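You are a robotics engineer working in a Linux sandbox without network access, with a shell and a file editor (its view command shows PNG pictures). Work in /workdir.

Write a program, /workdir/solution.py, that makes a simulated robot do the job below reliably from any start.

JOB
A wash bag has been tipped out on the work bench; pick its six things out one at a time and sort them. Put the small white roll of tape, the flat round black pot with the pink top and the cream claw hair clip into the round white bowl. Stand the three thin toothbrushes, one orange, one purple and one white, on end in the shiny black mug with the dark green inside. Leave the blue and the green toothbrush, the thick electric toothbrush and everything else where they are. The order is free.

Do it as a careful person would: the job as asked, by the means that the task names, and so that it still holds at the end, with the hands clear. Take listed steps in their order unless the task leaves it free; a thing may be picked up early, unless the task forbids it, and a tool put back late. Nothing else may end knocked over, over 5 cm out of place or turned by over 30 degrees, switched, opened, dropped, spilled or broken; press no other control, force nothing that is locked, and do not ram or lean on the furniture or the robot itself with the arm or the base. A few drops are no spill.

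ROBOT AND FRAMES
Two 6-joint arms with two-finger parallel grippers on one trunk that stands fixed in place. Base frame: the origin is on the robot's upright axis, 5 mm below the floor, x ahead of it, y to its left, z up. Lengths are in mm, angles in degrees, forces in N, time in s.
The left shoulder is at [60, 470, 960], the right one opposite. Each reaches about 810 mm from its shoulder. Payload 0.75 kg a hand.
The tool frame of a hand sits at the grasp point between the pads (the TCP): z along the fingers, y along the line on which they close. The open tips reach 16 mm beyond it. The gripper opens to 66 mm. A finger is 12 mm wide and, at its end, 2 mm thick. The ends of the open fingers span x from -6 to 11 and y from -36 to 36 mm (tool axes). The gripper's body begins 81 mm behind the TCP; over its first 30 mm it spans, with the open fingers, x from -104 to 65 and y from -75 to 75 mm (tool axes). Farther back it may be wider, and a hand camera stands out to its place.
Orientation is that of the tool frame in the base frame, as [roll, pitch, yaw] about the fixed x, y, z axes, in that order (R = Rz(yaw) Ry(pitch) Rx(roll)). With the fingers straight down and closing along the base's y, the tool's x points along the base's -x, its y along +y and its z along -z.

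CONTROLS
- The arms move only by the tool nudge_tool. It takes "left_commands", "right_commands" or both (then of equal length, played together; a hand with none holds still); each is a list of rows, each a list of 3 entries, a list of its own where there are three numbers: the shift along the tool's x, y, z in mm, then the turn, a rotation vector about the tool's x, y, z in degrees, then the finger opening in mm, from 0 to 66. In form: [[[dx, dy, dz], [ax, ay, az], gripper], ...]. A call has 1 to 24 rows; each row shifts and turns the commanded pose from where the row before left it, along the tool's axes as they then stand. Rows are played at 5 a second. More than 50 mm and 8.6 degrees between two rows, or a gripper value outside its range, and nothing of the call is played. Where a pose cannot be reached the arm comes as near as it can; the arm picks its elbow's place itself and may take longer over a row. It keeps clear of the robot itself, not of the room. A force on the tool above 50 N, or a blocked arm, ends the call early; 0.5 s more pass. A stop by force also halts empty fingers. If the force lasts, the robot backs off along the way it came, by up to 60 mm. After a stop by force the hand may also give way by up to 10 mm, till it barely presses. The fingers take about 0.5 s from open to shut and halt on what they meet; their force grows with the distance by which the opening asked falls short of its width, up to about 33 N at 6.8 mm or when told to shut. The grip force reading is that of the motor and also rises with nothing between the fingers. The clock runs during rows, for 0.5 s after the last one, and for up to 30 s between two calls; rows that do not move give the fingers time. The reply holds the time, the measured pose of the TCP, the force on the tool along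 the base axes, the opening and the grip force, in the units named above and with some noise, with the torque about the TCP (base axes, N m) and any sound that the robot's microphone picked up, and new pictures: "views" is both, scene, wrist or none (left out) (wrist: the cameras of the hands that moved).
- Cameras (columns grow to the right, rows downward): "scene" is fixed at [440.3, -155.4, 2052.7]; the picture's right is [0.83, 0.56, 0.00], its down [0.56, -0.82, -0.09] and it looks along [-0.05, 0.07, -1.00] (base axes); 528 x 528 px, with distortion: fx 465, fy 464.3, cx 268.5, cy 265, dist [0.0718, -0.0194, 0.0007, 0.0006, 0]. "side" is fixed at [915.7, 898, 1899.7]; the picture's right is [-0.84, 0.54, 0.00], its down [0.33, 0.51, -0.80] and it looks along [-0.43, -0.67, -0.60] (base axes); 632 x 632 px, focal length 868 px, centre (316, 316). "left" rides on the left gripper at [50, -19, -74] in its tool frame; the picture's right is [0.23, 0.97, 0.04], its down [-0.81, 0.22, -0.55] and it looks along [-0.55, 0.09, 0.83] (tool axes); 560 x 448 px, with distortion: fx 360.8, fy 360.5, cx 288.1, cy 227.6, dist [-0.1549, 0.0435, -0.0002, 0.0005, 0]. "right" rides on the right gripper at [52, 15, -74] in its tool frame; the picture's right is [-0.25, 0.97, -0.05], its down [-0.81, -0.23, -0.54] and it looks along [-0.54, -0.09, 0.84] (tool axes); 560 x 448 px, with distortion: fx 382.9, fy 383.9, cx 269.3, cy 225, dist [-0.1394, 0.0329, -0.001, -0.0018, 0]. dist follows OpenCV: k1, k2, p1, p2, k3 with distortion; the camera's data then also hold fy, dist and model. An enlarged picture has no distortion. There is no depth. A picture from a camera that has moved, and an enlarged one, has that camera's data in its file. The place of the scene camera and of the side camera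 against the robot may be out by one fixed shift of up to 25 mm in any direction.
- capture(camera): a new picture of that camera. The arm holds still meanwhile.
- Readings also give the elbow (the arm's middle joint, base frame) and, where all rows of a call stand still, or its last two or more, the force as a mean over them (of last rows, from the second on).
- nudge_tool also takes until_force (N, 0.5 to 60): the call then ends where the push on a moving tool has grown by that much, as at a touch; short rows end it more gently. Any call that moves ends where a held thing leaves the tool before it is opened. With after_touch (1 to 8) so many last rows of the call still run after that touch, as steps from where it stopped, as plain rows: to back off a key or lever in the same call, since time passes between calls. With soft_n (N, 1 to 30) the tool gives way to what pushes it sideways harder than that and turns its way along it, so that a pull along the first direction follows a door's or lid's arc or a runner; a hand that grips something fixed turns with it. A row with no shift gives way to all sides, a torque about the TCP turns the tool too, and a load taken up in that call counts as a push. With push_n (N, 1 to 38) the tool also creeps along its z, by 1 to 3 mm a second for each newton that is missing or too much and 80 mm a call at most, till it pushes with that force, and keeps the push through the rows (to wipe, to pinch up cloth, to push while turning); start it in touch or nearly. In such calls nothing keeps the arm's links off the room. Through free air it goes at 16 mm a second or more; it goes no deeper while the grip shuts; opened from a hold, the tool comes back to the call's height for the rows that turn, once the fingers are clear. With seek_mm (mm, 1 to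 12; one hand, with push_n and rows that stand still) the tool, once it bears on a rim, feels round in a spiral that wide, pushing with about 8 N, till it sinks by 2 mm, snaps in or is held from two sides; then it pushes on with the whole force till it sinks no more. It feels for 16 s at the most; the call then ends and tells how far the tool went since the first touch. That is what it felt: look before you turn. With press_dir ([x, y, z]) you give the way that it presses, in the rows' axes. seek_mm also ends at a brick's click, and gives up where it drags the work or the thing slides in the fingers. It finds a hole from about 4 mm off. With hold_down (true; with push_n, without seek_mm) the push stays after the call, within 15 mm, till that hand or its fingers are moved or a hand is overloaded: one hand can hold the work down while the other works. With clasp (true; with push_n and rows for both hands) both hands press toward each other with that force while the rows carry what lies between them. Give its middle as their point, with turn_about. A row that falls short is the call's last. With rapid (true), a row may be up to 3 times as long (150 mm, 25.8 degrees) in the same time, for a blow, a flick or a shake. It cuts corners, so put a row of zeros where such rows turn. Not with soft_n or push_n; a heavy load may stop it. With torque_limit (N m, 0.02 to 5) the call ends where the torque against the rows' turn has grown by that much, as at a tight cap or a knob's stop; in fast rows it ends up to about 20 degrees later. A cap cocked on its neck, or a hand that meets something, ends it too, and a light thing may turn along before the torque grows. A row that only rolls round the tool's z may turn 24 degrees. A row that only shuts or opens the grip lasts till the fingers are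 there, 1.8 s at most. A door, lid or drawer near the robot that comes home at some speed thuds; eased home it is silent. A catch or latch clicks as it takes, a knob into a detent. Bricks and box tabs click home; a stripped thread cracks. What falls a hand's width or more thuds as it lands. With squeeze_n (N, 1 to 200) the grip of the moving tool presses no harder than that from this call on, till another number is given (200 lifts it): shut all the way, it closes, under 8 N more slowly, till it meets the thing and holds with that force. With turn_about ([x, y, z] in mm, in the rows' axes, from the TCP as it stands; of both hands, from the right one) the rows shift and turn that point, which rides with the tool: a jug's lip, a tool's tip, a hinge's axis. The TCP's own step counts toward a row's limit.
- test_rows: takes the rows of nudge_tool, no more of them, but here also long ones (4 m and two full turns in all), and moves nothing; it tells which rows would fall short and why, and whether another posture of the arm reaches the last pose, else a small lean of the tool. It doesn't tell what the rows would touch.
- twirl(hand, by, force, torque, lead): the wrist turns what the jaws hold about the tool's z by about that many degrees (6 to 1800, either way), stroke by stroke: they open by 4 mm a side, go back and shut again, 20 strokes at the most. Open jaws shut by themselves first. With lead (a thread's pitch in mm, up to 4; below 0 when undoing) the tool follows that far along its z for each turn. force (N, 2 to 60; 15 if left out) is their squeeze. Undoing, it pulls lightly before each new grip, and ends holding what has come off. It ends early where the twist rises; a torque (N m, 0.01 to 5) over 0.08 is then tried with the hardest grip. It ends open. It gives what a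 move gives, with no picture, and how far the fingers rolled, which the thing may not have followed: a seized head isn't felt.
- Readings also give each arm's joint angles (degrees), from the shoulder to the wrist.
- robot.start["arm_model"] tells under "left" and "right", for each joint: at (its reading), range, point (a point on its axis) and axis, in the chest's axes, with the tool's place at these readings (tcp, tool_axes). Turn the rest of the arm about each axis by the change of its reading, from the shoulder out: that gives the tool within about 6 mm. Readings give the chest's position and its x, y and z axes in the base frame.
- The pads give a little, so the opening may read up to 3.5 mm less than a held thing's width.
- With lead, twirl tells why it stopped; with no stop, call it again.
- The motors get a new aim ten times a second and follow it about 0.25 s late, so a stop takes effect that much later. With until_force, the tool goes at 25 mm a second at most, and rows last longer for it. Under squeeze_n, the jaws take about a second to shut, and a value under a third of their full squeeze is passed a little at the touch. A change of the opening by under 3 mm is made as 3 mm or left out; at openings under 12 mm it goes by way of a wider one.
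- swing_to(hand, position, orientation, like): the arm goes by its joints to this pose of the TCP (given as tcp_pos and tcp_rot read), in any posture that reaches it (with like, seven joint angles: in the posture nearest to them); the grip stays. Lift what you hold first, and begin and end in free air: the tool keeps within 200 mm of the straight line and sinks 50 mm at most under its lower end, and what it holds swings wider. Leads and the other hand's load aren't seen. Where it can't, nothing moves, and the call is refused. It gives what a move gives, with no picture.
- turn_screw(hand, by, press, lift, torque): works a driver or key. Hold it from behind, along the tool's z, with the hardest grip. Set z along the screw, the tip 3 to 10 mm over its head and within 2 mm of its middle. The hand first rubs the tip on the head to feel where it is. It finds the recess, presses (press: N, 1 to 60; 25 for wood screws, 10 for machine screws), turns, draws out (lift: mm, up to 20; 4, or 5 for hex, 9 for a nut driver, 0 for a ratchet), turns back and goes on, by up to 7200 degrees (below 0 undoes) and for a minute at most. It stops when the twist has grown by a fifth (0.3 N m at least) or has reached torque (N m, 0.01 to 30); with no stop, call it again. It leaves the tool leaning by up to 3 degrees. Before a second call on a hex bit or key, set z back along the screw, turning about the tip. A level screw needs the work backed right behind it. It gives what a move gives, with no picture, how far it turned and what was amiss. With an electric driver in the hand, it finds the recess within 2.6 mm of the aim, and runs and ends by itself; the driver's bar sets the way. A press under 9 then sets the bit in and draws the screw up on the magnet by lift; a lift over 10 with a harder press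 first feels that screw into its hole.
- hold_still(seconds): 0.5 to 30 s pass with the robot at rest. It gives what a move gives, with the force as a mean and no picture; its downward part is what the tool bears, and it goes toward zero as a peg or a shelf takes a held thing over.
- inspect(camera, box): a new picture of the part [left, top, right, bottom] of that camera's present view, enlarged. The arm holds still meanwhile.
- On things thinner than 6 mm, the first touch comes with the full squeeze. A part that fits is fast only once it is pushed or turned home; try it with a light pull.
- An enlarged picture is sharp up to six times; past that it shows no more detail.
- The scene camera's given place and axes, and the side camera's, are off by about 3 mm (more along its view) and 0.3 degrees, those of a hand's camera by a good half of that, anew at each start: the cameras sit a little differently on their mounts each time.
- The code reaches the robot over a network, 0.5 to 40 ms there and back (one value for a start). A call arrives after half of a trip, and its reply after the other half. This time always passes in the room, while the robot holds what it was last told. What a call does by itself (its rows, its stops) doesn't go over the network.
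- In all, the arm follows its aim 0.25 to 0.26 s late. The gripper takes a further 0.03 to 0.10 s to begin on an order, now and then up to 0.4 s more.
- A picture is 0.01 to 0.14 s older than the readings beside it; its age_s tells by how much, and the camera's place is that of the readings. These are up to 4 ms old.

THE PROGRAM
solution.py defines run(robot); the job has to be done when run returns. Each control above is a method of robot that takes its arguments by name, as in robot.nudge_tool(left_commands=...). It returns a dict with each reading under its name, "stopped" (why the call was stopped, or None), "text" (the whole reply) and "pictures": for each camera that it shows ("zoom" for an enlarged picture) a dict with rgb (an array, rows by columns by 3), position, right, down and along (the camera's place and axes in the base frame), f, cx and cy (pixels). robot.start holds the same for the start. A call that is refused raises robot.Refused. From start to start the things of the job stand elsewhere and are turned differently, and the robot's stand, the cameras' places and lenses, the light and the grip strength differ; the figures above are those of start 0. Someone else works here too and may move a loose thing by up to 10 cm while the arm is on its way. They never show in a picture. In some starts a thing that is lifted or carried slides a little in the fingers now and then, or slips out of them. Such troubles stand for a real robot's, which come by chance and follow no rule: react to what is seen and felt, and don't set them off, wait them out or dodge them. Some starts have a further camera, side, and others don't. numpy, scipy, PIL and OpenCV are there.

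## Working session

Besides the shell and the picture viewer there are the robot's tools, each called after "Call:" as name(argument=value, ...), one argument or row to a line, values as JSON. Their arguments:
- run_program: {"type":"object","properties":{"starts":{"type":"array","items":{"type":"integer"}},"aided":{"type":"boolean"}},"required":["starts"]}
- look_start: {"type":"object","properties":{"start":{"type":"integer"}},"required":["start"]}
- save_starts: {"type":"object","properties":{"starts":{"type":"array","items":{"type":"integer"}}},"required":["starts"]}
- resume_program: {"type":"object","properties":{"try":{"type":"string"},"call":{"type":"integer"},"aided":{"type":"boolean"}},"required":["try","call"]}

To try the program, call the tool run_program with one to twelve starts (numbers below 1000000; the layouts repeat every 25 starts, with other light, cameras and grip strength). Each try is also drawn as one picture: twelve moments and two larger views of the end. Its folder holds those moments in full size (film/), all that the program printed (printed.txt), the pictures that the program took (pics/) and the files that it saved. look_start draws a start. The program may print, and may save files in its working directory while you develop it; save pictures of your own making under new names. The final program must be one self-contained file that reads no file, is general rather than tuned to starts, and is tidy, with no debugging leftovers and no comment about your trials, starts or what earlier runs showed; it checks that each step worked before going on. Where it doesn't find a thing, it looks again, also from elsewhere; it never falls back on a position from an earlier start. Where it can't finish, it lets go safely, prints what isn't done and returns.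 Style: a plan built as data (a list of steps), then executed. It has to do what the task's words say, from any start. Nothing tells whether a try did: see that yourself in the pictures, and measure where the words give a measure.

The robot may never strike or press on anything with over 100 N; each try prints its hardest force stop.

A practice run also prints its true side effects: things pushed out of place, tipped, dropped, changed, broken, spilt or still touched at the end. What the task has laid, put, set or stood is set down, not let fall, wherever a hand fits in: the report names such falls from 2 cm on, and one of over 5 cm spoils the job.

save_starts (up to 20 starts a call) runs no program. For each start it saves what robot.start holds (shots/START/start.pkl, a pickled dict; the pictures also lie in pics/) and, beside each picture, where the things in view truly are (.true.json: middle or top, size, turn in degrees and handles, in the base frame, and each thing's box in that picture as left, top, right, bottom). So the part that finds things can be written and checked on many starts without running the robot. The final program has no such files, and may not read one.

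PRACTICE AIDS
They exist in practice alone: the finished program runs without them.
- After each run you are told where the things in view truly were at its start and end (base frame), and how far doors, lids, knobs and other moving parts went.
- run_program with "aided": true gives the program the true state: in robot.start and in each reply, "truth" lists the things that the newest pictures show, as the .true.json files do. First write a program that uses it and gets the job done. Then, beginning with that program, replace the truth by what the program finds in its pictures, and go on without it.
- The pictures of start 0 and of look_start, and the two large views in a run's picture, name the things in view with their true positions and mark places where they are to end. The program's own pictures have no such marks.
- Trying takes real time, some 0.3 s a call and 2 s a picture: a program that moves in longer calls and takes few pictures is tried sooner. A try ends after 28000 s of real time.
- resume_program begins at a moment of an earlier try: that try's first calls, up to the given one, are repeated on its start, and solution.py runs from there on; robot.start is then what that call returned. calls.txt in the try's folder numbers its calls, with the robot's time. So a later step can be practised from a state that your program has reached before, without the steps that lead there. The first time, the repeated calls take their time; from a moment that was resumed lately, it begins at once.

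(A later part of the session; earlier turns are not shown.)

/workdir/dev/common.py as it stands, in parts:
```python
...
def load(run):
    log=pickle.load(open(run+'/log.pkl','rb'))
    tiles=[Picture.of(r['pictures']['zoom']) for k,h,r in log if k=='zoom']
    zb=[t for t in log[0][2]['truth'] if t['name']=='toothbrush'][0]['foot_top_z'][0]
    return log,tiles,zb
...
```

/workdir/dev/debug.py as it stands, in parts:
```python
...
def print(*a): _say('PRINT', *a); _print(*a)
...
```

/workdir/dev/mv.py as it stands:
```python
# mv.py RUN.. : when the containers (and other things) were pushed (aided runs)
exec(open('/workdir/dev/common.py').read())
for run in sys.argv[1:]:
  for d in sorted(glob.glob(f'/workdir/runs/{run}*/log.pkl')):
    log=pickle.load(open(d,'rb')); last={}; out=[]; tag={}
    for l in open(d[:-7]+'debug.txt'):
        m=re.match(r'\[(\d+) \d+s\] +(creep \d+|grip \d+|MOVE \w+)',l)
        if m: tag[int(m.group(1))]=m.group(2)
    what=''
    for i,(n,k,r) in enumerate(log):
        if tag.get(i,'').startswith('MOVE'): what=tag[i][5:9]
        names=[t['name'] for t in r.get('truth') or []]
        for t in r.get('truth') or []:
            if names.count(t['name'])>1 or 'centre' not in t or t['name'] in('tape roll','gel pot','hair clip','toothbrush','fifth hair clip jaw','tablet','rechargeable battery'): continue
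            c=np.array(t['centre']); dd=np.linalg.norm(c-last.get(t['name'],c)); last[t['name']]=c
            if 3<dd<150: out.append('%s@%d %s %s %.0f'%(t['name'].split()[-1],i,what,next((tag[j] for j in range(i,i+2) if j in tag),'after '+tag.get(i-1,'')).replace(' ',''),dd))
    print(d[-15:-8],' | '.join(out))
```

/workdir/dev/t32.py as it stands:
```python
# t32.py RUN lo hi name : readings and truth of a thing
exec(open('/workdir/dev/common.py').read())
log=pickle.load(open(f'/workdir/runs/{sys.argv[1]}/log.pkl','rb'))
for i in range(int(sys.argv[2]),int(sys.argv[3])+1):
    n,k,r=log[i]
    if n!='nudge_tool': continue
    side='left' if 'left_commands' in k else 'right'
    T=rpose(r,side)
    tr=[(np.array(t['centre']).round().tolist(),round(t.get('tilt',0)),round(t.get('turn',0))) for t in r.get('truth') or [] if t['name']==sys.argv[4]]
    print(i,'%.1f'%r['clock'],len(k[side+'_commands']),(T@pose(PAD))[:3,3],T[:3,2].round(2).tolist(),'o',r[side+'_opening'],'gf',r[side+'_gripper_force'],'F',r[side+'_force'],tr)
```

```bash
cd /workdir && cat dev/p5_*.py dev/p6_*.py
```

```text
# ---------------------------------------------------------------------- arms

WIDE_OPEN = 66
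EMPTY_GRIP = 2.5  # shut fingers that read less than this hold nothing
SHOULDER = np.eye(6)[1]
RESTING_LAG, LIFTING_LAG = 0.6, 2.8  # degrees by which the shoulder hangs under its aim
BORNE = 14  # friction alone doesn't keep a hand this far above its aim
MIRROR = {'left': np.array([-1, 1, 1, -1, 1, -1]), 'right': np.ones(6)}
PARKED = np.array([-25.0, -27, 97, 0, 108, 0])
LOOKOUTS = np.array([[42.0, 13, 52, 0, 103, 0], [38, 2, 72, 0, 80, 140], [12, -10, 84, 25, 92, 110]])
# The x, y and z ranges of the rail, the two cameras and the motor housing, in the tool frame.
HAND_BOXES = [((-40, 15), (-75, 75), (-100, -76)), ((42, 65), (-30, 30), (-86, -62)),
              ((-112, -62), (-22, 22), (-123, -98)), ((-25, 25), (-25, 25), (-210, -190))]


class Trouble(Exception):
    """Something did not go as planned; the bench has to be looked at anew."""


class Arm:
    """One arm, moved in joint space. Joints are as the motors read them, poses as they truly are."""

    def __init__(self, robot, side):
        self.robot, self.side = robot, side
        self.parked, self.lookouts = PARKED * MIRROR[side], LOOKOUTS * MIRROR[side]
        self.errors, self.sightings, self.mount = np.zeros(9), [], None
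        self.take_in(robot.start)
        self.aim, self.grip = self.joints, WIDE_OPEN

    def take_in(self, reply):
        rotation = Rotation.from_euler('xyz', reply[f'{self.side}_tcp_rot'], degrees=True)
        self.reading = pose(reply[f'{self.side}_tcp_pos'], rotation.as_matrix())
        self.joints = inverse(SHOULDERS[self.side], self.reading)
        self.opening, self.grip_force = reply[f'{self.side}_opening'], reply[f'{self.side}_gripper_force']

    def tool_at(self, joints):
        return forward(SHOULDERS[self.side] + self.errors[6:], joints + self.errors[:6])

    def joints_for(self, tool):
        return inverse(SHOULDERS[self.side] + self.errors[6:], tool) - self.errors[:6]

    @property
    def tool(self):
        return self.tool_at(self.joints)

    def play(self, rows, **options):
        try:
            reply = self.robot.nudge_tool(**{f'{self.side}_commands': rows}, **options)
        except self.robot.Refused as refusal:
            raise Trouble(f'a move of the {self.side} arm was refused: {refusal}') from refusal
        self.take_in(reply)
        if reply['stopped'] or 'out of reach' in reply['text']:
            self.aim = self.joints
            raise Trouble(reply['stopped'] or f'the {self.side} arm fell short')
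        return reply

    def still_rows(self, count):
        return [[[0, 0, 0], [0, 0, 0], float(self.grip)]] * count

    def follow(self, waypoints, pace=1.0):
        """Go through joint waypoints; a pace of one is as fast as rows may be."""
        path = [self.aim]
        for waypoint in waypoints:
            tools = forward(np.zeros(3), np.linspace(path[-1], waypoint, 21))
            rates = 20 * np.linalg.norm(difference(tools[1:], tools[:-1]).reshape(-1, 2, 3), axis=-1)
            path.extend(np.linspace(path[-1], waypoint, int(np.max(rates / (45, np.radians(8.3))) / pace) + 2)[1:])
        tools = forward(np.zeros(3), np.array(path))
        steps = difference(np.linalg.inv(tools[:-1]) @ tools[1:], pose())
        rows = [[step[:3].tolist(), np.degrees(step[3:]).tolist(), float(self.grip)] for step in steps]
        for first in range(0, len(rows), 24):
            self.play(rows[first:first + 24])
            self.aim = path[min(first + 24, len(rows))]

    def miss(self, tool, point=PAD):
        """The shift that would bring a point of the hand to where a tool pose has it."""
        return (tool - self.tool)[:3] @ np.r_[point, 1]

    def creep(self, tool, above=0.0, tolerance=1.5, rounds=1, point=PAD):
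        """Bring a point to where a tool pose has it, or above, against the joints' sag and friction.

        The tolerance holds along the line on which the fingers close; across it is twice as wide.
        """
        for _ in range(rounds):
            shift = self.miss(tool, point) + above * Z
            if np.linalg.norm(shift @ tool[:3, :3] / (2, 1, 2)) > tolerance:
                self.follow([shifted(self.aim, shift, point)], pace=0.35)

    def lower(self, tool, heights, point):
        """Go down through some heights to a tool pose, but no farther once something bears the hand."""
        for height, tolerance in [(height, 1.5) for height in heights] + [(0, 1.5), (0, 3.5)]:
            if self.tool[2, 3] < self.tool_at(self.aim)[2, 3] + BORNE:
                self.creep(tool, height, tolerance, point=point)

    def relax(self):
        """Aim at where the hand is, so that it no longer presses on anything."""
        self.follow([self.joints - RESTING_LAG * SHOULDER])

    def lift(self, *shifts):
        """Make some shifts in a row. The shoulder takes the weight first, or the hand would dip."""
        path = [self.joints - LIFTING_LAG * SHOULDER]
        for shift in shifts:
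            path.append(shifted(path[-1], shift))
        self.follow(path, pace=0.33)

    def set_grip(self, opening, **options):
        self.grip = min(opening, WIDE_OPEN)
        self.play(self.still_rows(2), **options)

    def snapshot(self):
        """A picture of the hand's camera, posed in the tool frame."""
        picture = Picture.of(self.play(self.still_rows(1), views='wrist')['pictures'][self.side])
        return replace(picture, frame=np.linalg.inv(self.reading) @ picture.frame)

    def posed(self, snapshot, joints):
        """A snapshot posed where it was taken, with the fingers masked out."""
        return masked(Picture(snapshot.data, self.tool_at(joints) @ self.mount), self.tool_at(joints),
                      finger_pieces(self.opening))

    def without_hand(self, picture):
        """Another camera's picture with this hand masked out."""
        rail, front, back, motor = (np.transpose(combinations(*box)) for box in HAND_BOXES)
        stem = motor + 110 * Z
        pieces = [rail, np.vstack([front, stem]), np.vstack([back, stem]), np.vstack([motor * 1.5, stem * (1.5, 1.5, 1)])]
        return masked(picture, self.tool, finger_pieces(self.opening) + pieces)

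    def sight(self, match, joints, leeway=np.inf):
        """Keep a grain match as a sighting of the tool, if it is good and near enough to what was expected."""
        tool = match[1] @ np.linalg.inv(self.mount)
        kept = match[0] > GOOD_MATCH and np.linalg.norm(difference(tool, self.tool_at(joints)) / SIGHTING_SPREAD) < leeway
        if kept:
            self.sightings.append((joints, tool))
        return kept


# ----------------------------------------------------------------- obstacles

GAPS = np.array([0, 2, 4, 6, 10, 16, 24, 34])


def gripper_points(opening):
    """Points on the gripper, and the gap that each should keep."""
    z = np.array([16, 8, 0, -10, -22, -36, -55])
    x0, x1, y0, y1 = (np.interp(-z, -FINGER_SECTIONS[:, 0], column) for column in FINGER_SECTIONS.T[1:])
    finger = np.vstack([np.c_[x, y1, z] for x in (x0, x1)] + [np.c_[x, y0, z][2::2] for x in (x0, x1)])
    boxes = [np.transpose(combinations(*(np.linspace(low, high, (high - low) // 26 + 2) for low, high in box)))
             for box in HAND_BOXES]
    points = np.vstack([*both_fingers(finger, min(opening, WIDE_OPEN)), *boxes])
    return points, np.interp(-points[:, 2], (-16, 76), (6, 28))


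def clutter_cells(view, things):
    """The cells that show neither wood nor any of the things."""
    clutter = view.seen & shrunk(view.bench, 8) & ~view.wood & ~grown(covered(view, things), 8)
    return grown(shrunk(grown(clutter, 1), 5), 2)


def clutter_heights(view, clutter):
    """How tall the things that aren't part of the job may be, on a 2 mm grid.

    Each is taken to be a column no taller than its outline allows; yellow ones are flat.
    """
    count, labels = cv2.connectedComponents(clutter.astype(np.uint8))
    yellow = grown(shrunk(view.colours['yellow'] > 0.5, 2), 18)
    girth = cv2.distanceTransform((clutter & ~yellow).astype(np.uint8), cv2.DIST_L2, 3)
    limit = np.minimum(6 * np.array(maximum(girth, labels, range(count))), 175)[labels]
    limit = np.where(yellow, 45, limit)[::2, ::2]
    heights, upright = np.zeros(limit.shape, np.float32), clutter[::2, ::2].copy()
    for height in range(5, 180, 10):
        heights[upright] = height + 5
        upright[upright] = view.sample(clutter.astype(np.float32), view.points[::2, ::2][upright] + height * Z) > 0.5
        upright &= limit > height
    return heights


class Terrain:
    """The heights of all that stands on the bench, on a 2 mm grid, widened by each of the GAPS."""

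    def __init__(self, view, clutter, things):
        self.corner, self.level = view.corner, view.level
        self.heights = np.zeros_like(clutter)
        for thing in things:
            cloud = thing.cloud()
            np.maximum.at(self.heights, self.index(cloud), cloud[:, 2] - view.level)
        self.heights = np.maximum(cv2.morphologyEx(self.heights, cv2.MORPH_CLOSE, np.ones((3, 3))), clutter)
        discs = [cv2.getStructuringElement(cv2.MORPH_ELLIPSE, (gap + 1,) * 2) for gap in GAPS.tolist()]
        solid = np.where(self.heights > 0, self.heights, -6)
        self.widened = np.stack([cv2.dilate(solid, disc) for disc in discs], axis=-1) + GAPS.astype(np.float32)
        self.roomy = shrunk(view.bench & view.seen, 40)[::2, ::2] & (self.widened[..., -2] < GAPS[-2])

    def index(self, points):
        cells = np.round((points[..., :2] - self.corner) / 2).astype(int).clip(0, np.subtract(self.heights.shape, 1))
        return cells[..., 0], cells[..., 1]

    def crowding(self, frames, points, wanted):
        """For each pose of some points: zero if all keep their gaps, one at a touch, more the deeper they hit."""
        result = np.zeros(len(frames))
        for first in range(0, len(frames), 2000):
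            placed = apply(frames[first:first + 2000], points)
            over = (placed[..., 2:] - self.level).astype(np.float32) - self.widened[self.index(placed)]
            clear = np.sum(over > 0, axis=-1)
            each = np.where(clear, ramp(GAPS[clear - 1], wanted, 0), 1.1 + 0.6 * ramp(over[..., 0], 0, -30))
            result[first:first + 2000] = each.max(axis=-1) + 0.2 * each.mean(axis=-1)
        return result


def route(arm, terrain, goal, load=np.empty((0, 3))):
    """Waypoints to the goal joints: up by the shoulder, across as low as is safe, and down again."""
    points = np.vstack([gripper_points(max(arm.grip, arm.opening))[0], load])
    rise, fall = combinations(*[(0, 2, 4, 6, 9, 12, 16, 20, 25, 30, 37, 45)] * 2)
    up, down = arm.aim - np.outer(rise, SHOULDER), goal - np.outer(fall, SHOULDER)
    tools = pose(-12 * Z) @ arm.tool_at(np.linspace(up, down, 30))
    crowding = terrain.crowding(tools.reshape(-1, 4, 4), points, GAPS[-1]).reshape(30, -1).max(axis=0)
    too_far_back = np.minimum(up[:, 1], down[:, 1]) < JOINT_LOW[1]
    best = np.argmin((rise + fall) / 2 + tools[..., 2, 3].max(axis=0) / 8 + 300 * crowding + 1000 * too_far_back)
    return [up[best], down[best], goal]


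# ------------------------------------------------------------ choosing a move

RELAY_COST = 3.0
HOPELESS = 32.0


@dataclass
class Grasps:
    """Tool poses in a thing's frame, each with its cost, the thing's width there and the opening to come with."""
    frames: np.ndarray
    costs: np.ndarray
    widths: np.ndarray
    openings: np.ndarray


@dataclass
class Move:
    """One arm takes a thing by a grasp and sets it down: in its container, or on the bench on the way there."""
    cost: float
    arm: Arm
    thing: Thing
    grasp: np.ndarray
    width: float
    opening: float
    goal: np.ndarray
    container: Thing = None


def grasps_for(thing):
    holds = np.array([astuple(hold) for hold in thing.shape.holds])
    if thing.shape.yaws:
        hold, yaw, pitch, roll = combinations(range(len(holds)), (0, 180), range(-54, 55, 9), (-10, 0, 10))
    else:
        hold, yaw, pitch, roll = combinations(range(len(holds)), range(0, 360, 15), range(-45, 46, 15), [0])
    x, tip, widths, play, costs, pad = (holds[hold] * thing.scale ** np.array([1, 1, 1, 0, 0, 1])).T
    openings = np.minimum(widths + 2 * play, WIDE_OPEN)
    frames = turn(Z, yaw) @ turn(X, roll) @ turn(Y, 180 + pitch) @ pose(-PAD)
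    lowest = apply(frames, FINGERTIP_OUTLINE)[..., 2].min(axis=1) - np.abs(frames[:, 2, 1]) * openings / 2
    slant = np.square(pitch / 50) ** 2 if thing.name in BRUSHES else np.square(pitch / 40)
    costs = costs + slant + np.square(roll / 12) + ramp(pitch, 0, -90)
    return Grasps(pose(np.outer(x, X) + np.outer(np.maximum(tip - lowest, pad), Z)) @ frames, costs, widths, openings)


def bowl_goals(thing, bowl, terrain):
    """Poses on the bowl's floor or on what lies there; low ones by the wall leave room for more."""
    room = max(0.56 * bowl.radius - thing.radius, 8)
    spots = np.vstack([np.zeros(3), circle(room, count=8), circle(room + 9, count=8)])
    tips = np.concatenate([turn(X, (0, -18, 18)), turn(Y, (-18, 18))])
    spot, yaw, tip = combinations(range(len(spots)), range(0, 360, 30), range(len(tips)))
    frames = pose(bowl.place + spots[spot]) @ turn(Z, yaw) @ tips[tip]
    points = apply(frames, thing.at(pose()).cloud(8))
    ground = np.maximum(terrain.heights[terrain.index(points)], FLOOR)
    rise = np.max(terrain.level + ground - points[..., 2], axis=1) + 1
    return pose(np.outer(rise, Z)) @ frames, (rise - FLOOR) / 10 + 0.6 * (spot == 0) + 0.5 * (tip > 0)


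def mug_goals(brush, mug, terrain):
    """Poses with the foot just above the mug's floor and the handle close to the rim that it is to lean on."""
    heading, back, aside, spin = combinations(range(0, 360, 20), (-6, 6, 16), (-18, -9, 0, 9, 18), (-40, 0, 40))
    frames = pose(4 * Z) @ standing(brush, mug, heading, back, aside, gap=10, spin=spin)
    crowding = terrain.crowding(frames, brush.at(pose()).cloud(15), 8)
    return frames, 2 * crowding ** 2 + np.square(spin / 60) + np.square(np.hypot(back, aside) / 26)


def bench_goals(thing, terrain):
    """Poses on bare wood, well away from the bench's edge and from other things."""
    x, y, yaw = combinations(range(300, 601, 35), range(-500, 301, 40), range(0, 360, 30))
    frames = pose(np.c_[x, y, np.full(len(x), terrain.level + 1)]) @ turn(Z, yaw)
    return frames[terrain.roomy[terrain.index(apply(frames, thing.at(pose()).cloud(15)[::3]))].all(axis=1)]


def efforts(arm, terrain, frames, grasps, opening, bound=HOPELESS):
    """The cost of holding a thing at each pose (rows) by each grasp (columns); infinite past the bound."""
    result = np.full((len(frames), len(grasps)), np.inf)
    points, gaps = gripper_points(opening)
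    on_finger = points[:, 2] >= FINGER_SECTIONS[-1, 0]
    for rows in np.array_split(np.arange(len(frames)), len(frames) // 40 + 1):
        tools = frames[rows, None] @ grasps
        joints = arm.joints_for(tools)
        slack = np.minimum(joints - JOINT_LOW, JOINT_HIGH - joints).min(axis=-1)
        costs = 1.5 * ramp(slack, 12, 0) ** 2 + np.square(joints[..., 3] / 90)
        hopeful = (slack > 0) & (costs <= np.broadcast_to(bound, result.shape)[rows])
        fingers, body = (terrain.crowding(tools[hopeful], points[part], gaps[part]) for part in (on_finger, ~on_finger))
        costs[hopeful] += 8 * np.maximum(fingers, body) ** 3 + 16 * body ** 8
        result[rows] = np.where(hopeful, costs, np.inf)
    return result


def pick_costs(arm, terrain, thing, grasps, failures):
    """The cost of each grasp where the thing lies, with the fingers open and shut; more if it has failed."""
    tools = thing.frame @ grasps.frames
    costs = grasps.costs + np.square(tools[:, 2, 1] / 0.3)
    for both in set(zip(grasps.widths, grasps.openings)):
        alike = (grasps.widths == both[0]) & (grasps.openings == both[1])
        costs[alike] += np.maximum(*(efforts(arm, terrain, pose()[None], tools[alike], one)[0] for one in both))
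    for failure in failures:
        costs += 3 * ramp(np.linalg.norm(difference(tools, failure) / np.repeat((30, 0.7), 3), axis=1), 1, 0)
    return costs


def choose_move(thing, container, arms, terrain, failures):
    """The cheapest next move: straight into the container, or to a place from which that is easy."""
    def cheapest(arm, ends, frames, into):
        totals = picks[arm] + ends
        end, k = np.unravel_index(totals.argmin(), totals.shape)
        return Move(totals.min(), arm, thing, grasps.frames[k], grasps.widths[k], grasps.openings[k], frames[end], into)

    grasps = grasps_for(thing)
    opening = grasps.openings.max()
    goals, goal_costs = (mug_goals if container.name == 'mug' else bowl_goals)(thing, container, terrain)
    bound = 4 + goal_costs.min() - goal_costs[:, None] - grasps.costs / 2
    picks, finishes, moves = {}, {}, []
    for arm in arms:
        ends = goal_costs[:, None] + efforts(arm, terrain, goals, grasps.frames, opening, bound)
        picks[arm], finishes[arm] = pick_costs(arm, terrain, thing, grasps, failures), grasps.costs + ends.min(axis=0)
        moves.append(cheapest(arm, ends, goals, container))
    spots = bench_goals(thing, terrain)
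    least = RELAY_COST + np.min(list(picks.values())) + np.min(list(finishes.values()))
    if len(spots) and least < min(move.cost for move in moves):
        visits = {arm: efforts(arm, terrain, spots, grasps.frames, opening, 1.0) for arm in arms}
        onward = np.min([visits[arm] + finishes[arm] for arm in arms], axis=(0, 2))
        onward += RELAY_COST + np.linalg.norm(spots[:, :3, 3] - thing.place, axis=1) / 400
        moves += [cheapest(arm, visits[arm] + onward[:, None], spots, None) for arm in arms]
    best = min(moves, key=lambda move: move.cost)
    if best.cost > HOPELESS:
        print(f'there is no safe way to bring the {thing.name} to the {container.name}')
        return None
    return best


def choose_rest(move, terrain):
    """A begun move changed to put its thing down again: on free wood nearby, or else where it came from."""
    spots = np.concatenate([[move.thing.frame], bench_goals(move.thing, terrain)])
    costs = efforts(move.arm, terrain, spots, move.grasp[None], move.opening)[:, 0]
    costs[0] += RELAY_COST
    best = np.argmin(costs + np.linalg.norm(spots[:, :3, 3] - move.arm.tool[:3, 3], axis=1) / 400)
    return replace(move, goal=spots[best], container=None)
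```

```bash
cd /workdir && cat dev/p7_*.py; cat dev/debug.py
```

```text
# ------------------------------------------------------------------ the plan

@dataclass(frozen=True)
class Step:
    thing: str
    container: str


# The tape goes before the brushes, as it may lie on them.
PLAN = [
    Step('tape', 'bowl'),
    Step('pot', 'bowl'),
    Step('clip', 'bowl'),
    Step('orange toothbrush', 'mug'),
    Step('purple toothbrush', 'mug'),
    Step('white toothbrush', 'mug'),
]
PASSES = 3
MOVES_PER_STEP = 5
HOVER = 50
LETTING_GO = 12  # how much wider than a thing the fingers open, at least, to let it go
SQUEEZES = {'clip': 6}  # a harder grip would force its jaws open


class Bench:
    """What is where, as the newest view of the scene camera shows it."""

    def __init__(self, view):
        self.view = view
        self.loose = {}  # things that stand on the bench, by name
        self.stored = {}  # things that were seen to arrive in their containers
        self.last = {}  # every thing as it was last seen or let go
        self.strangers = np.zeros(view.seen.shape, bool)  # cells of things that aren't part of the job
        self.update(view, None)
        self.strangers = grown(clutter_cells(view, self.things()), 6)

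    def things(self, without=None):
        return [thing for name, thing in {**self.loose, **self.stored}.items() if name != without]

    def terrain(self, without=None):
        return Terrain(self.view, self.clutter, self.things(without))

    def update(self, view, handled):
        """Take in a new view; only the thing that was handled since the last one can have got into a container."""
        old_view, before = self.view, dict(self.last)
        self.view, self.loose = view, {}
        self.strangers &= ~view.wood
        for name in SHAPES:
            if name not in self.stored:
                self.look_for(name, view, lenient=name in CONTAINERS)
        for step in PLAN:
            if step.thing in {handled, *self.stored} - self.loose.keys() and step.container in before.keys() & self.loose:
                self.look_into(self.loose[step.container], before[step.thing], before[step.container], old_view)
        for name in sorted(SHAPES, key=lambda name: name in self.stored):
            if name not in self.loose:
                self.look_for(name, view, lenient=name not in self.stored)
        self.even_out_brushes()
        self.rest_tape()
        self.last.update({**self.loose, **self.stored})
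        self.clutter = clutter_heights(view, clutter_cells(view, self.things()))

    def look_for(self, name, view, lenient=False):
        """Note a thing as loose if a view shows it on the bench."""
        taken = grown(covered(view, self.things(without=name)), 1) | (self.strangers & (name in self.last))
        if name == 'mug' and name in self.last:
            taken |= np.max([view.colours[colour] for colour in ('orange', 'purple', 'white')], axis=0) > 0.5
        thing = Finder(view, taken).find(name, self.last.get(name), lenient)
        if thing and self.has_room_for(thing):
            self.loose[name] = self.last[name] = thing
            self.stored.pop(name, None)

    def has_room_for(self, thing):
        """A thing can't lie where the mug stands, or where the scene camera sees bare wood."""
        mug, cloud = self.last.get('mug'), thing.cloud(8)
        if mug and thing.name != 'mug' and np.linalg.norm((cloud - mug.place)[:, :2], axis=1).min() < 0.75 * mug.radius:
            return False
        return self.view.sample(self.view.wood.astype(np.float32), cloud).mean() < 0.5

    def even_out_brushes(self):
        """The brushes are equally long; one that looks short has a hidden or faint foot."""
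        brushes = [self.loose[name] for name in BRUSHES if name in self.loose]
        for brush in brushes:
            whole = replace(brush, scale=max(brush.scale, np.median([other.scale for other in brushes])))
            self.loose[brush.name] = whole.at(brush.frame @ pose((brush.radius - whole.radius) * X))

    def rest_tape(self):
        """Raise and tilt the tape onto the brushes under it."""
        view, tape = self.view, self.loose.get('tape')
        if tape and not tape.shape.yaws:
            brushes = [self.loose[name] for name in BRUSHES if name in self.loose]
            rise = resting(tape, view.level, brushes).place[2] - view.level
            place = view.point(view.cells(tape.place + tape.height * Z), tape.height + rise)
            self.loose['tape'] = resting(tape.at(pose(place)), view.level, brushes)

    def look_into(self, container, thing, old_container, old_view):
        """A thing that has left the bench is stored once something new shows in its container."""
        arrived = thing.name not in self.stored
        if arrived and new_area((old_view, self.view), (old_container, container)) < 600:
            return
        if container.name == 'mug':
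            lying = [other for other in self.loose.values() if other is not container]
            thing = Finder(self.view, covered(self.view, lying) | self.strangers).in_mug(thing, container)
        elif arrived:
            others = [other for name, other in self.stored.items() if name not in BRUSHES]
            inside = np.linalg.norm((thing.place - container.place)[:2]) < 0.7 * container.radius
            thing = resting(thing if inside else thing.at(container.frame), self.view.level + FLOOR, others)
        else:
            thing = thing.nudged(*(container.place - old_container.place)[:2])
        self.stored[thing.name] = thing

    def keep_off(self, thing):
        """Treat the surroundings of a thing that has been moved as taken, till the next view."""
        row, column = (thing.place[:2] - self.view.corner) / 2
        near = 2 * np.hypot(*(np.indices(self.clutter.shape).T - (row, column)).T) < thing.radius + 100
        self.clutter[near] = np.maximum(self.clutter[near], 1.7 * thing.height)


class Job:
    def __init__(self, robot):
        self.robot = robot
        self.scene = Picture.of(robot.start['pictures']['scene'])
        self.arms = [Arm(robot, side) for side in SHOULDERS]
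        self.bench = None
        self.carrying = None  # the move whose thing is in the fingers
        self.failures = []  # tool poses of the grasps that led to trouble
        self.doubts = []  # places where a close look did not show what was expected

    def is_done(self, step):
        return self.bench is not None and step.thing in self.bench.stored

    # Looking

    def pixels_for(self, length):
        """About how many of the scene camera's pixels a length on the bench spans."""
        return length * self.scene.data['f'] / (self.scene.eye[2] - np.mean(LEVEL_RANGE))

    def zoom(self, corner, size):
        corner = np.clip(corner, 0, np.array(self.scene.data['rgb'].shape[1::-1]) - 1 - size)
        box = np.r_[corner, corner + size].astype(int).tolist()
        return Picture.of(self.robot.inspect(camera='scene', box=box)['pictures']['zoom'])

    def scene_tiles(self):
        """Enlarged pictures of the scene camera that cover the work area."""
        pixels = self.scene.project(np.transpose(combinations(range(260, 780, 20), range(-640, 520, 20), LEVEL_RANGE)))
        pixels = pixels[((pixels > 0) & (pixels < self.scene.data['rgb'].shape[1::-1])).all(axis=1)]
        size = self.pixels_for(400)
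        edges = [np.linspace(low, high - size, int((high - low) / (size - 6)) + 1)
                 for low, high in zip(pixels.min(axis=0), pixels.max(axis=0))]
        return [self.zoom(corner, size) for corner in np.transpose(combinations(*edges))
                if ((pixels > corner) & (pixels < corner + size)).all(axis=1).sum() > 10]

    def get_bearings(self):
        """Find the bench's level and how far off each arm's readings and camera are."""
        for arm in self.arms:
            arm.follow([arm.parked])
        tiles = self.scene_tiles()
        view = BenchView(tiles, np.mean(LEVEL_RANGE))
        for arm in self.arms:
            looks = []
            for joints in arm.lookouts:
                arm.follow([joints])
                looks.append((arm.snapshot(), arm.joints))
            arm.follow([arm.parked])
            arm.mount = pose(mount_error([snapshot for snapshot, _ in looks], arm.opening)) @ looks[0][0].frame
            for tilt in np.radians([(0, 0), (0, 0), (3.5, 0), (-3.5, 0), (0, 3.5), (0, -3.5)]):
                for look in list(looks):
                    if self.locate_roughly(arm, view, *look, tilt):
                        looks = [other for other in looks if other is not look]
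                        depth = (view.eye[2] - view.level) * calibrate(self.arms, view.eye, free_scale=True)
                        view = BenchView(tiles, view.eye[2] - depth)
        if not any(arm.sightings for arm in self.arms):
            raise Trouble('neither hand could find its place over the bench')
        self.arms = [arm for arm in self.arms if arm.sightings]
        self.bench = Bench(view)

    def locate_roughly(self, arm, view, snapshot, joints, tilt):
        """Match a snapshot whose pose is hardly known yet; tells whether that worked."""
        picture = arm.posed(snapshot, joints)
        ray = (picture.eye - view.eye) / (picture.eye - view.eye)[2]
        rises = (-14, 0, 14) if any(other.sightings for other in self.arms) else range(-98, 99, 14)
        yaws = np.radians((-2, 0, 2) if arm.sightings else range(-6, 7, 2))
        guesses = [displaced(picture.frame, np.r_[rise * ray, tilt, yaw]) for rise in rises for yaw in yaws]
        return arm.sight(GrainMatcher(view, picture).search(guesses, 60), joints)

    def survey(self, handled):
        self.bench.update(BenchView(self.scene_tiles(), self.bench.view.level, self.bench.view.bench), handled)

    def close_look(self, arm):
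        """A picture of the hand's camera, which also improves what is known of the arm's errors."""
        snapshot = arm.snapshot()
        picture = arm.posed(snapshot, arm.joints)
        if arm.sight(GrainMatcher(self.bench.view, picture).search([picture.frame], 8), arm.joints, leeway=10):
            calibrate([arm], self.scene.eye, free_scale=False)
        return arm.posed(snapshot, arm.joints)

    def look_around(self, name):
        """Look with the hands' cameras for a thing that the scene camera doesn't show."""
        bench = self.bench
        for arm in self.arms:
            arm.grip = WIDE_OPEN
            for joints in arm.lookouts:
                if name not in bench.loose:
                    arm.follow([joints])
                    bench.look_for(name, BenchView([self.close_look(arm)], bench.view.level, bench.view.bench))
            self.clear_hands()

    def confirmed(self, thing, pictures, least):
        """The thing as close pictures show it, or None if they don't tell; it is trouble if its outline is missing."""
        edges = Edges(*pictures)
        snapped = edges.snapped(thing, 4.5)
        support, visible = edges.support(snapped)
        seen_again = any(np.linalg.norm(thing.place - place) < 8 for place in self.doubts)
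        if (least - support) * visible > 0.05 and not seen_again:
            self.doubts.append(thing.place)
            self.bench.keep_off(thing)
            raise Trouble(f'the {thing.name} is no longer where it was')
        return snapped if visible > 0.2 and support > 0.6 else None

    def confirmed_under(self, arm, container):
        """The same for a container that a hand is over."""
        size = self.pixels_for(300)
        overhead = self.zoom(self.scene.project(container.place + container.height * Z) - size / 2, size)
        return self.confirmed(container, [self.close_look(arm), arm.without_hand(overhead)], least=0.68)

    # Acting

    def pick(self, move):
        """Take a move's thing and lift it."""
        arm = move.arm
        arm.grip = move.opening
        hover = shifted(arm.joints_for(move.thing.frame @ move.grasp), HOVER * Z)
        arm.follow(route(arm, self.bench.terrain(), hover))
        thing = self.confirmed(move.thing, [self.close_look(arm)], least=0.53) or move.thing
        tool = thing.frame @ move.grasp
        over_top = thing.place[2] + thing.height + 8 - (tool @ pose(PAD))[2, 3]
        arm.creep(tool, over_top, tolerance=min((move.opening - move.width) / 8, 1.5), rounds=4)
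        arm.creep(tool, above=4)
        arm.creep(tool, tolerance=1.2, rounds=3)
        if np.linalg.norm(arm.miss(tool)) > 7:
            raise Trouble(f'the fingers did not get down beside the {thing.name}')
        self.carrying = move
        arm.set_grip(0, squeeze_n=SQUEEZES.get(thing.name, 200))
        if not EMPTY_GRIP < arm.opening < move.opening - 2:
            self.let_go()
            raise Trouble(f'the fingers did not close on the {thing.name}')
        self.carrying = replace(move, thing=thing, grasp=move.grasp @ pose(-arm.miss(tool) @ tool[:3, :3] * (1, 0, 1)))
        arm.lift(HOVER * Z)

    def put(self, move):
        """Carry a move's thing over its goal, set it down there and let go."""
        arm, thing, container, tool = move.arm, move.thing, move.container, move.goal @ move.grasp
        held, width = thing.at(np.linalg.inv(move.grasp)), arm.opening
        on_end = container is not None and thing.name in BRUSHES
        point = held.frame[:3] @ (-held.radius, 0, 4.5, 1) if on_end else PAD
        above = container.height + (40 if on_end else 20) if container else HOVER
        hover = shifted(arm.joints_for(tool), above * Z, point)
        arm.follow(route(arm, self.bench.terrain(without=thing.name), hover, held.cloud(15)[::3]), pace=0.8)
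        if arm.opening < (width - 2 if on_end else EMPTY_GRIP):
            raise Trouble(f'the {thing.name} has slipped in the fingers')
        hidden = container and not self.confirmed_under(arm, container)
        arm.creep(tool, above - 18, tolerance=3, rounds=2, point=point)
        attempt(lambda: arm.lower(tool, np.arange(10, above - 30, 40 if on_end else 20)[::-1], point))
        if container:
            depth = container.place[2] + container.height - apply(arm.tool, held.cloud(8))[:, 2].min()
            if np.linalg.norm(arm.miss(tool, point)) > (38 if depth > 8 else 15):
                raise Trouble(f'the {thing.name} did not get down into the {container.name}')
        if hidden:
            self.confirmed_under(arm, container)
        self.bench.last[thing.name] = thing.at(arm.tool @ held.frame)
        self.let_go()

    def let_go(self):
        """Open the fingers till they press on nothing; draw them back along themselves, then up."""
        arm = self.carrying.arm
        arm.relax()
        arm.set_grip(max(self.carrying.opening, arm.opening + LETTING_GO))
        while arm.grip_force > 1.5 and arm.grip < WIDE_OPEN:
            arm.set_grip(arm.grip + LETTING_GO)
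        self.carrying = None
        arm.lift(5 * Z - 40 * arm.tool[:3, 2], 35 * Z)

    def make(self, move):
        self.pick(move)
        self.put(self.carrying)

    def clear_hands(self):
        """Set down whatever is still held, and take the arms out of the way."""
        move = self.carrying
        if move:
            move.arm.set_grip(0)
            if move.arm.opening > EMPTY_GRIP:
                self.put(choose_rest(move, self.bench.terrain(without=move.thing.name)))
            self.carrying = None
        for arm in self.arms:
            if not np.allclose(arm.aim, arm.parked):
                arm.follow(route(arm, self.bench.terrain(), arm.parked))

    def next_move(self, step):
        """The move that brings a step's thing into its container or nearer to it, if there is one."""
        for name in (step.thing, step.container):
            if name not in self.bench.loose:
                attempt(lambda: self.look_around(name))
            if name not in self.bench.loose:
                print(f'the {name} is not in sight')
                return None
        return choose_move(self.bench.loose[step.thing], self.bench.loose[step.container], self.arms,
                           self.bench.terrain(without=step.thing), self.failures)

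    def carry_out(self, step):
        """Work on a step till a fresh view shows it done, or no move is left."""
        for _ in range(MOVES_PER_STEP):
            if self.is_done(step):
                return
            move = self.next_move(step)
            if move and not attempt(lambda: self.make(move)):
                self.failures.append(move.thing.frame @ move.grasp)
            insist(self.clear_hands)
            self.survey(handled=move and step.thing)
            if not move:
                return


def attempt(action):
    """Do something and tell whether it went without trouble."""
    try:
        action()
    except Trouble as trouble:
        print(trouble)
        return False
    return True


def insist(action):
    """Do something without which the job can't go on; the trouble of the last try is passed on."""
    if not any(attempt(action) for _ in range(3)):
        action()


def run(robot):
    job = Job(robot)
    try:
        insist(job.get_bearings)
        for step in PLAN * PASSES:
            job.carry_out(step)
    except (Trouble, robot.Refused) as trouble:
        print(f'giving up: {trouble}')
    for step in PLAN:
        if not job.is_done(step):
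            print(f'not done: the {step.thing} is not in the {step.container}')


# ---- DEBUG (dev builds only)
import pickle as _pk, time as _tm, traceback as _tb
np.set_printoptions(suppress=True, precision=1, linewidth=220)
_LOG = []; _TXT = []; _CLK = [0, 0]
def _say(*a): _TXT.append('[%d %.0fs] ' % (_CLK[1], _CLK[0]) + ' '.join(str(x) for x in a))
def _wrap(owner, name, after):
    get = (lambda: owner[name]) if isinstance(owner, dict) else (lambda: getattr(owner, name))
    try: f = get()
    except (KeyError, AttributeError): return
    def g(*a, **k):
        t = _tm.process_time(); r = f(*a, **k)
        try: after(r, _tm.process_time() - t, *a, **k)
        except Exception: _say('hook failed', name, _tb.format_exc()[-300:])
        return r
    owner.__setitem__(name, g) if isinstance(owner, dict) else setattr(owner, name, g)
def _slim(r):
    r = dict(r)
    r['pictures'] = {k: {**p, 'rgb': cv2.imencode('.png', np.ascontiguousarray(p['rgb']))[1]} for k, p in (r.get('pictures') or {}).items()}
    return r
class _Spy:
    def __init__(s, robot): s._r = robot; s.start = robot.start; s.Refused = robot.Refused; _LOG.append(('start', {}, _slim(robot.start)))
    def __getattr__(s, name):
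        def f(**k):
            r = getattr(s._r, name)(**k); _CLK[0] = r.get('clock', _CLK[0]); _CLK[1] += 1
            _LOG.append((name, k, _slim(r)))
            if r.get('stopped'): _say('STOPPED', r['stopped'])
            for l in r['text'].splitlines():
                if 'sound' in l.lower() or 'heard' in l.lower(): _say('SOUND', l[:200])
            return r
        return f
def _yaw(t): return round(float(np.degrees(np.arctan2(t.frame[1, 0], t.frame[0, 0]))))
_G = globals()
_wrap(Arm, 'sight', lambda r, t, s, m, j, **k: _say('sight', s.side, r, '%.2f' % m[0], difference(m[1] @ np.linalg.inv(s.mount), s.tool_at(j)) * np.r_[1, 1, 1, [57.3] * 3]))
_wrap(Job, 'get_bearings', lambda r, t, s: _say('bearings %.1fs level %.1f' % (t, s.bench.view.level), [(len(a.sightings), a.errors) for a in s.arms]))
def _tdump(x): return (x.name, [sh is x.shape for sh in SHAPES[x.name]].index(True), x.frame, x.scale)
def _upd(r, t, s, *a):
    _say('view %.1fs' % t, ' '.join('%s%s%s%s/%d' % (x.name[:4], '*' * (x.name in s.stored), '~' * _tdump(x)[1], (x.place - s.view.level * Z).round().astype(int).tolist(), _yaw(x)) for x in s.things()).replace(', ', ','))
    _LOG[-1][2]['things'] = [_tdump(x) for x in s.things()]; _LOG[-1][2]['level'] = s.view.level
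_wrap(Bench, 'update', _upd)
_wrap(_G, 'new_area', lambda r, t, v, c: _say('  new_area', c[0].name, r))
_wrap(_G, 'choose_move', lambda m, t, th, *a: m and _say('MOVE', th.name, m.arm.side, 'final' if m.container else 'relay', 'cost %.1f %.1fs' % (m.cost, t), 'grasp', (m.grasp @ pose(PAD))[:3, 3], m.grasp[:3, 2].round(2).tolist(), 'open %.0f' % m.opening, 'q', m.arm.joints_for(th.frame @ m.grasp).round(), m.arm.joints_for(m.goal @ m.grasp).round(), 'goal', m.goal[:3, 3].round()))
_wrap(Arm, 'creep', lambda r, t, s, tool, above=0, point=PAD, **k: _say('  creep', round(above), 'miss', s.miss(tool, point) + above * Z, 'turn', np.degrees(difference(tool, s.tool)[3:])))
_wrap(Arm, 'set_grip', lambda r, t, s, o, **k: _say('  grip', round(o), '->', s.opening))
_wrap(Edges, 'snapped', lambda r, t, s, th, *a: _say('  snapped', th.name, r.place - th.place, '%.2f vis %.2f' % s.support(r), 'was %.2f' % s.support(th)[0]))
_JOB = []
_wrap(Job, '__init__', lambda r, t, s, *a: _JOB.append(s))
def _snap(r, t, s):
    l = _JOB[0].carrying
    _LOG[-1][2]['state'] = dict(side=s.side, tool=s.tool, mount=s.mount, load=l and (_tdump(l.thing), l.grasp))
_wrap(Arm, 'snapshot', _snap)
_PEEK = False
def _peek(r, t, s, w, *a, **k):
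    if _PEEK and _JOB[0].carrying and len(w) == 3: s.snapshot()
_wrap(Arm, 'follow', _peek)
_wrap(Arm, 'set_grip', lambda r, t, s, o, **k: _PEEK and k and s.snapshot())
_print = print
def print(*a): _say('PRINT', *a); _print(*a)
_run = run
def run(robot):
    try: _run(_Spy(robot))
    except Exception: _say(_tb.format_exc()); raise
    finally:
        import resource; _say('cpu %.0f' % _tm.process_time(), 'rss', resource.getrusage(0).ru_maxrss // 1024)
        open('debug.txt', 'w').write('\n'.join(_TXT) + '\n'); _pk.dump(_LOG, open('log.pkl', 'wb'))
```

```bash
cd /workdir && export OMP_NUM_THREADS=1; ls runs | tail -8; for s in 316 321; do echo == $s; grep -n -B12 -A6 -E "STOPPED|PRINT|SOUND" runs/018_start$s/debug.txt | cut -c1-230 | head -70; done
```

```text
018_start300
018_start305
018_start309
018_start312
018_start316
018_start318
018_start321
018_start323
== 316
76-TypeError: <lambda>() got multiple values for argument 'point'
77-
78-[70 121s]   grip 57 -> 57.6
79-[80 128s]   new_area bowl 2262
80-[80 128s] view 0.5s bowl[488,232,0]/32 mug[432,-401,0]/2 pot[370,-27,0]/8 oran[467,-130,0]/88 purp[501,-132,0]/87 whit[544,-146,0]/91 clip[380,-183,0]/163 tape*[506,213,4]/0
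81-[80 128s] MOVE pot left final cost 2.5 1.4s grasp [0.  0.  8.2] [-0.0, -0.26, -0.97] open 66 q [-55.  41.  54.  -4.  72.  33.] [-26.  27.  74. -11.  73.  73.] goal [488. 206. 936.]
82-[82 136s] sight left True 0.84 [-1.  -0.6 -0.4  0.1  0.2  0.2]
83-[82 136s]   snapped pot [0.4 0.5 0. ] 0.95 vis 0.82 was 0.88
84-[85 139s]   creep 19 miss [-0.1 -0.6  1.2] turn [ 1.   1.5 -0.3]
85-[86 140s]   creep 4 miss [ 1.1 -0.6 -2.6] turn [ 0.1  0.8 -0. ]
86-[87 140s]   creep 0 miss [ 0.4 -0.1 -0.7] turn [-0.1  0.7 -0. ]
87-[88 142s]   grip 0 -> 55.8
88:[89 145s] STOPPED stopped in row 6 (left hand): the held thing left the tool; the commanded pose is now the measured one
89:[89 145s] PRINT stopped in row 6 (left hand): the held thing left the tool; the commanded pose is now the measured one
90-[90 146s]   grip 0 -> 0.0
91-[99 151s] view 0.4s bowl[488,232,0]/32 mug[432,-401,0]/2 pot[375,-29,0]/10 oran[467,-131,0]/88 purp[501,-132,0]/87 whit[544,-146,0]/91 clip[380,-183,0]/163 tape*[506,213,4]/0
92-[99 151s] MOVE pot left final cost 2.5 1.5s grasp [0.  0.  8.2] [0.22, -0.13, -0.97] open 66 q [-61.  44.  49.  13.  77. -37.] [-26.  27.  74. -11.  73.  73.] goal [488. 206. 936.]
93-[101 160s] sight left True 0.77 [-1.  -1.7 -0.9 -0.1 -0.1 -0. ]
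94-[101 160s]   snapped pot [0.5 1.3 0. ] 0.91 vis 0.68 was 0.76
95-[104 163s]   creep 19 miss [-0.6  0.3  1.4] turn [0.8 0.6 0.1]
== 321
220-
221-[162 232s]   grip 23 -> 23.5
222-[173 240s]   new_area mug 2017
223-[173 240s] view 3.5s bowl[381,151,0]/8 mug[519,-305,0]/-9 whit[513,-68,0]/88 tape*[364,168,4]/0 pot*[355,152,21]/0 clip*[382,127,34]/5 oran*[520,-276,78]/104 purp*[501,-282,79]/112
224-[173 240s] MOVE white toothbrush right relay cost 10.1 3.4s grasp [5.1 0.  7.9] [0.45, 0.0, -0.89] open 26 q [ 36.  47.  49.  21.  71. -62.] [ 38.  33.  75.  26.  73. -95.] goal [ 405. -100.  902.]
225-[175 254s] sight right True 0.80 [ 0.3  0.2 -0.8  0.1 -0.4 -0.2]
226-[175 254s]   snapped white toothbrush [-0.5  0.7  0. ] 0.97 vis 0.37 was 0.87
227-[177 256s]   creep 15 miss [-0.5 -0.7  1.4] turn [-0.7  0.8  0.3]
228-[178 257s]   creep 4 miss [-1.3 -0.8 -6.5] turn [-0.7  0.8  0.5]
229-[179 258s]   creep 0 miss [ 0.4 -1.2  0.3] turn [-0.2 -0.1  0.1]
230-[180 259s]   grip 0 -> 0.0
231-[182 260s]   grip 26 -> 25.9
232:[183 263s] PRINT the fingers did not close on the white toothbrush
233-[192 267s] view 3.9s bowl[381,151,0]/8 mug[519,-305,0]/-10 whit[425,-37,0]/83 tape*[364,168,4]/0 pot*[355,152,21]/0 clip*[382,127,34]/5 oran*[520,-276,78]/104 purp*[501,-282,79]/112
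234-[192 267s] MOVE white toothbrush right relay cost 9.3 3.8s grasp [5.  0.  6.7] [0.16, -0.0, -0.99] open 26 q [ 49.  45.  49.   3.  81. 141.] [ 48.  43.  53.  -4.  96. -15.] goal [ 405. -100.  902.]
235-[194 281s] sight right True 0.79 [ 0.6  6.7  0.4 -0.6  0.5  0.2]
236-[194 281s]   snapped white toothbrush [ 0.7 -0.3  0. ] 0.97 vis 0.63 was 0.85
237-[196 284s]   creep 16 miss [-0.5 -0.6  2.1] turn [-0.8  0.5  0.1]
238-[197 284s]   creep 4 miss [0.9 0.5 0.6] turn [ 0.2 -0.4  0. ]
```

```bash
cd /workdir && export OMP_NUM_THREADS=1; python3 dev/t33.py 018 | cut -c1-220; python3 dev/mv.py 018 | cut -c1-220; grep -h -E "SOUND|STOPPED" runs/018_*/debug.txt | cut -c1-200
```

```text
start300 r H 39 size [56.0, 27.0, 39.0] pad 32.3 dir [ 0.  0. -1.] miss [ 0.  -1.   0.1] sink [-0.   0.5 -0.5] dt 2.9 open 24.3 24.3 gf 6.0 6.1 dz 0.4
start300 l H 39 size [56.0, 27.0, 39.0] pad 32.4 dir [-0.5  0.  -0.9] miss [-1.2 -0.6  2.3] sink [0.1 0.  0. ] dt 3.6 open 24.6 24.6 gf 6.6 6.6 dz 0.4
start305 l H 44 size [62.0, 30.0, 43.0] pad 35.9 dir [-0.3  0.  -0.9] miss [-1.1  0.4 -1. ] sink [ 0.7 -0.5 -3.7] dt 3.1 open 26.7 26.5 gf 7.7 7.2 dz 1.4
start309 l H 45 size [64.0, 31.0, 45.0] pad 36.8 dir [-0.5  0.1 -0.9] miss [-0.   0.2  1.8] sink [-0.1 -0.5 -2.4] dt 2.9 open 26.4 18.0 gf 6.9 4.2 dz 1.7
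start312 l H 45 size [65.0, 32.0, 46.0] pad 38.0 dir [ 0.  0. -1.] miss [ 0.4  0.5 -0.4] sink [-0.3  0.3 -2.4] dt 3.1 open 28.2 25.2 gf 4.0 4.1 dz 0.9
start316 r H 42 size [60.0, 29.0, 42.0] pad 34.3 dir [ 0.3 -0.  -0.9] miss [ 0.4 -0.2  1. ] sink [ 1.1 -1.2 -1.3] dt 3.6 open 26.4 26.2 gf 6.6 6.4 dz 2.2
start316 l H 42 size [60.0, 29.0, 42.0] pad 34.7 dir [-0.3  0.  -0.9] miss [-0.1 -0.8  3.1] sink [0.3 0.5 0. ] dt 3.0 open 26.5 26.5 gf 6.8 6.6 dz -6.3
start318 r H 39 size [56.0, 27.0, 39.0] pad 31.4 dir [ 0.  0. -1.] miss [-0.2  0.1  0.6] sink [ 0.8 -0.6 -0.1] dt 3.1 open 20.2 20.2 gf 4.2 4.4 dz 0.2
start318 l H 39 size [56.0, 27.0, 39.0] pad 32.1 dir [ 0.2 -0.  -1. ] miss [ 0.5  1.3 -0.9] sink [ 0.1  0.9 -1.5] dt 3.1 open 21.4 21.4 gf 4.5 3.2 dz 5.3
start321 r H 43 size [62.0, 30.0, 43.0] pad 35.6 dir [ 0.5  0.  -0.9] miss [0.3 1.1 0.2] sink [ 1.1  0.4 -0.9] dt 3.1 open 28.1 27.8 gf 5.7 4.6 dz 4.0
start323 r H 40 size [57.0, 28.0, 40.0] pad 33.0 dir [-0.3  0.  -0.9] miss [-1.   0.3  1.4] sink [0. 0. 0.] dt 2.9 open 25.6 25.6 gf 8.7 8.5 dz -3.4
tart300 
tart305 bowl@40 tape after 4 | bowl@41 tape after 4 | bowl@103 clip after 5
tart309 bowl@112 clip after 3
tart312 
tart316 bowl@68 tape after 6 | bowl@173 clip after 10
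tart318 bowl@41 tape grip57 4
tart321 
tart323 
[112 156s] SOUND heard: thud
[89 145s] STOPPED stopped in row 6 (left hand): the held thing left the tool; the commanded pose is now the measured one
```

```bash
cd /workdir && export OMP_NUM_THREADS=1; python3 dev/t32.py 018_start309 100 115 'claw hair clip' 2>&1 | cut -c1-220; python3 - <<'E'
import pickle
L=pickle.load(open('runs/018_start321/log.pkl','rb'))
print([t['name'] for t in L[0][2]['truth']] if isinstance(L[0][2]['truth'],list) else L[0][2]['truth'].keys())
E
```

```text
100 137.8 1 [ 327.5 -119.7  944.8] [0.4, -0.3, -0.87] o 59.2 gf 0.1 F [1.4, -1.1, 5.2] []
101 138.5 1 [ 327.6 -119.6  940. ] [0.39, -0.3, -0.87] o 59.2 gf 0.1 F [-2.4, 7.3, 2.0] []
102 141.4 2 [ 327.5 -120.1  937.5] [0.39, -0.29, -0.87] o 26.4 gf 6.9 F [-0.1, -3.8, 5.4] []
103 143.6 6 [ 328.2 -120.8  986.3] [0.42, -0.35, -0.84] o 21.2 gf 5.6 F [5.8, -20.1, -0.2] []
104 148.3 20 [ 422.2  127.3 1043.3] [0.33, 0.33, -0.89] o 21.2 gf 4.9 F [6.8, -12.0, 6.9] []
106 149.1 1 [ 422.8  128.1 1043. ] [0.33, 0.33, -0.89] o 21.2 gf 4.3 F [-7.5, 9.9, -6.5] []
107 150.7 1 [ 421.5  129.7 1042.2] [0.31, 0.33, -0.89] o 21.2 gf 5.1 F [-5.8, 7.8, -1.1] []
108 151.5 1 [ 421.9  130.6 1032.8] [0.29, 0.35, -0.89] o 21.2 gf 5.0 F [-0.3, 0.8, 3.5] []
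109 152.4 2 [ 422.4  129.5 1013.3] [0.26, 0.38, -0.89] o 21.2 gf 4.6 F [0.4, -0.9, 3.6] []
110 153.3 2 [421.4 130.9 989.4] [0.22, 0.41, -0.88] o 21.2 gf 4.4 F [-7.1, 11.1, -2.2] []
111 154.4 2 [421.7 130.4 973.7] [0.2, 0.43, -0.88] o 20.8 gf 3.2 F [-2.0, 2.1, 5.6] []
112 155.7 1 [423.1 131.1 965. ] [0.19, 0.45, -0.87] o 18.0 gf 4.5 F [-6.5, 9.8, 5.1] []
113 156.4 1 [423.5 132.  965.8] [0.19, 0.45, -0.87] o 18.0 gf 4.2 F [-7.5, 9.9, -2.9] []
114 157.6 2 [423.3 132.5 966.1] [0.19, 0.45, -0.87] o 59.2 gf 0.0 F [-12.8, 18.7, -5.3] []
115 159.9 9 [ 417.4  111.8 1044.7] [0.38, 0.3, -0.88] o 59.2 gf 0.0 F [14.2, -21.5, 6.9] []
['tape roll', 'washing bowl', 'gel pot', 'hair clip', 'toothbrush', 'tooth mug', 'toothbrush', 'toothbrush', 'cleaning cloth', 'fifth hair clip jaw', 'folded glasses', 'comb', 'water jug', 'scarf ring', 'battery drawer']
```

```bash
cd /workdir && cat dev/t32.py dev/sub.py; awk 'length>119 {print FILENAME": "FNR": "length}' dev/p[0-9]_*.py; python3 -m pyflakes --version 2>&1 | head -1
```

```text
# t32.py RUN lo hi name : readings and truth of a thing
exec(open('/workdir/dev/common.py').read())
log=pickle.load(open(f'/workdir/runs/{sys.argv[1]}/log.pkl','rb'))
for i in range(int(sys.argv[2]),int(sys.argv[3])+1):
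    n,k,r=log[i]
    if n!='nudge_tool': continue
    side='left' if 'left_commands' in k else 'right'
    T=rpose(r,side)
    tr=[(np.array(t['centre']).round().tolist(),round(t.get('tilt',0)),round(t.get('turn',0))) for t in r.get('truth') or [] if t['name']==sys.argv[4]]
    print(i,'%.1f'%r['clock'],len(k[side+'_commands']),(T@pose(PAD))[:3,3],T[:3,2].round(2).tolist(),'o',r[side+'_opening'],'gf',r[side+'_gripper_force'],'F',r[side+'_force'],tr)
def sub(f,a,b):
    import glob
    f=glob.glob('/workdir/dev/%s*'%f)[0]
    s=open(f).read(); assert s.count(a)==1,(f,a,s.count(a)); open(f,'w').write(s.replace(a,b))

def between(f,a,b,new):
    import glob
    f=glob.glob('/workdir/dev/%s*'%f)[0]; s=open(f).read(); i=s.index(a); j=s.index(b,i) if b else len(s); open(f,'w').write(s[:i]+new+s[j:])
dev/p3_things.py: 279: 122
dev/p5_arm.py: 125: 122
dev/p5_arm.py: 131: 122
dev/p6_plan.py: 168: 120
dev/p6_plan.py: 191: 120
dev/p7_job.py: 54: 122
dev/p7_job.py: 77: 120
python3.13: No module named pyflakes
```

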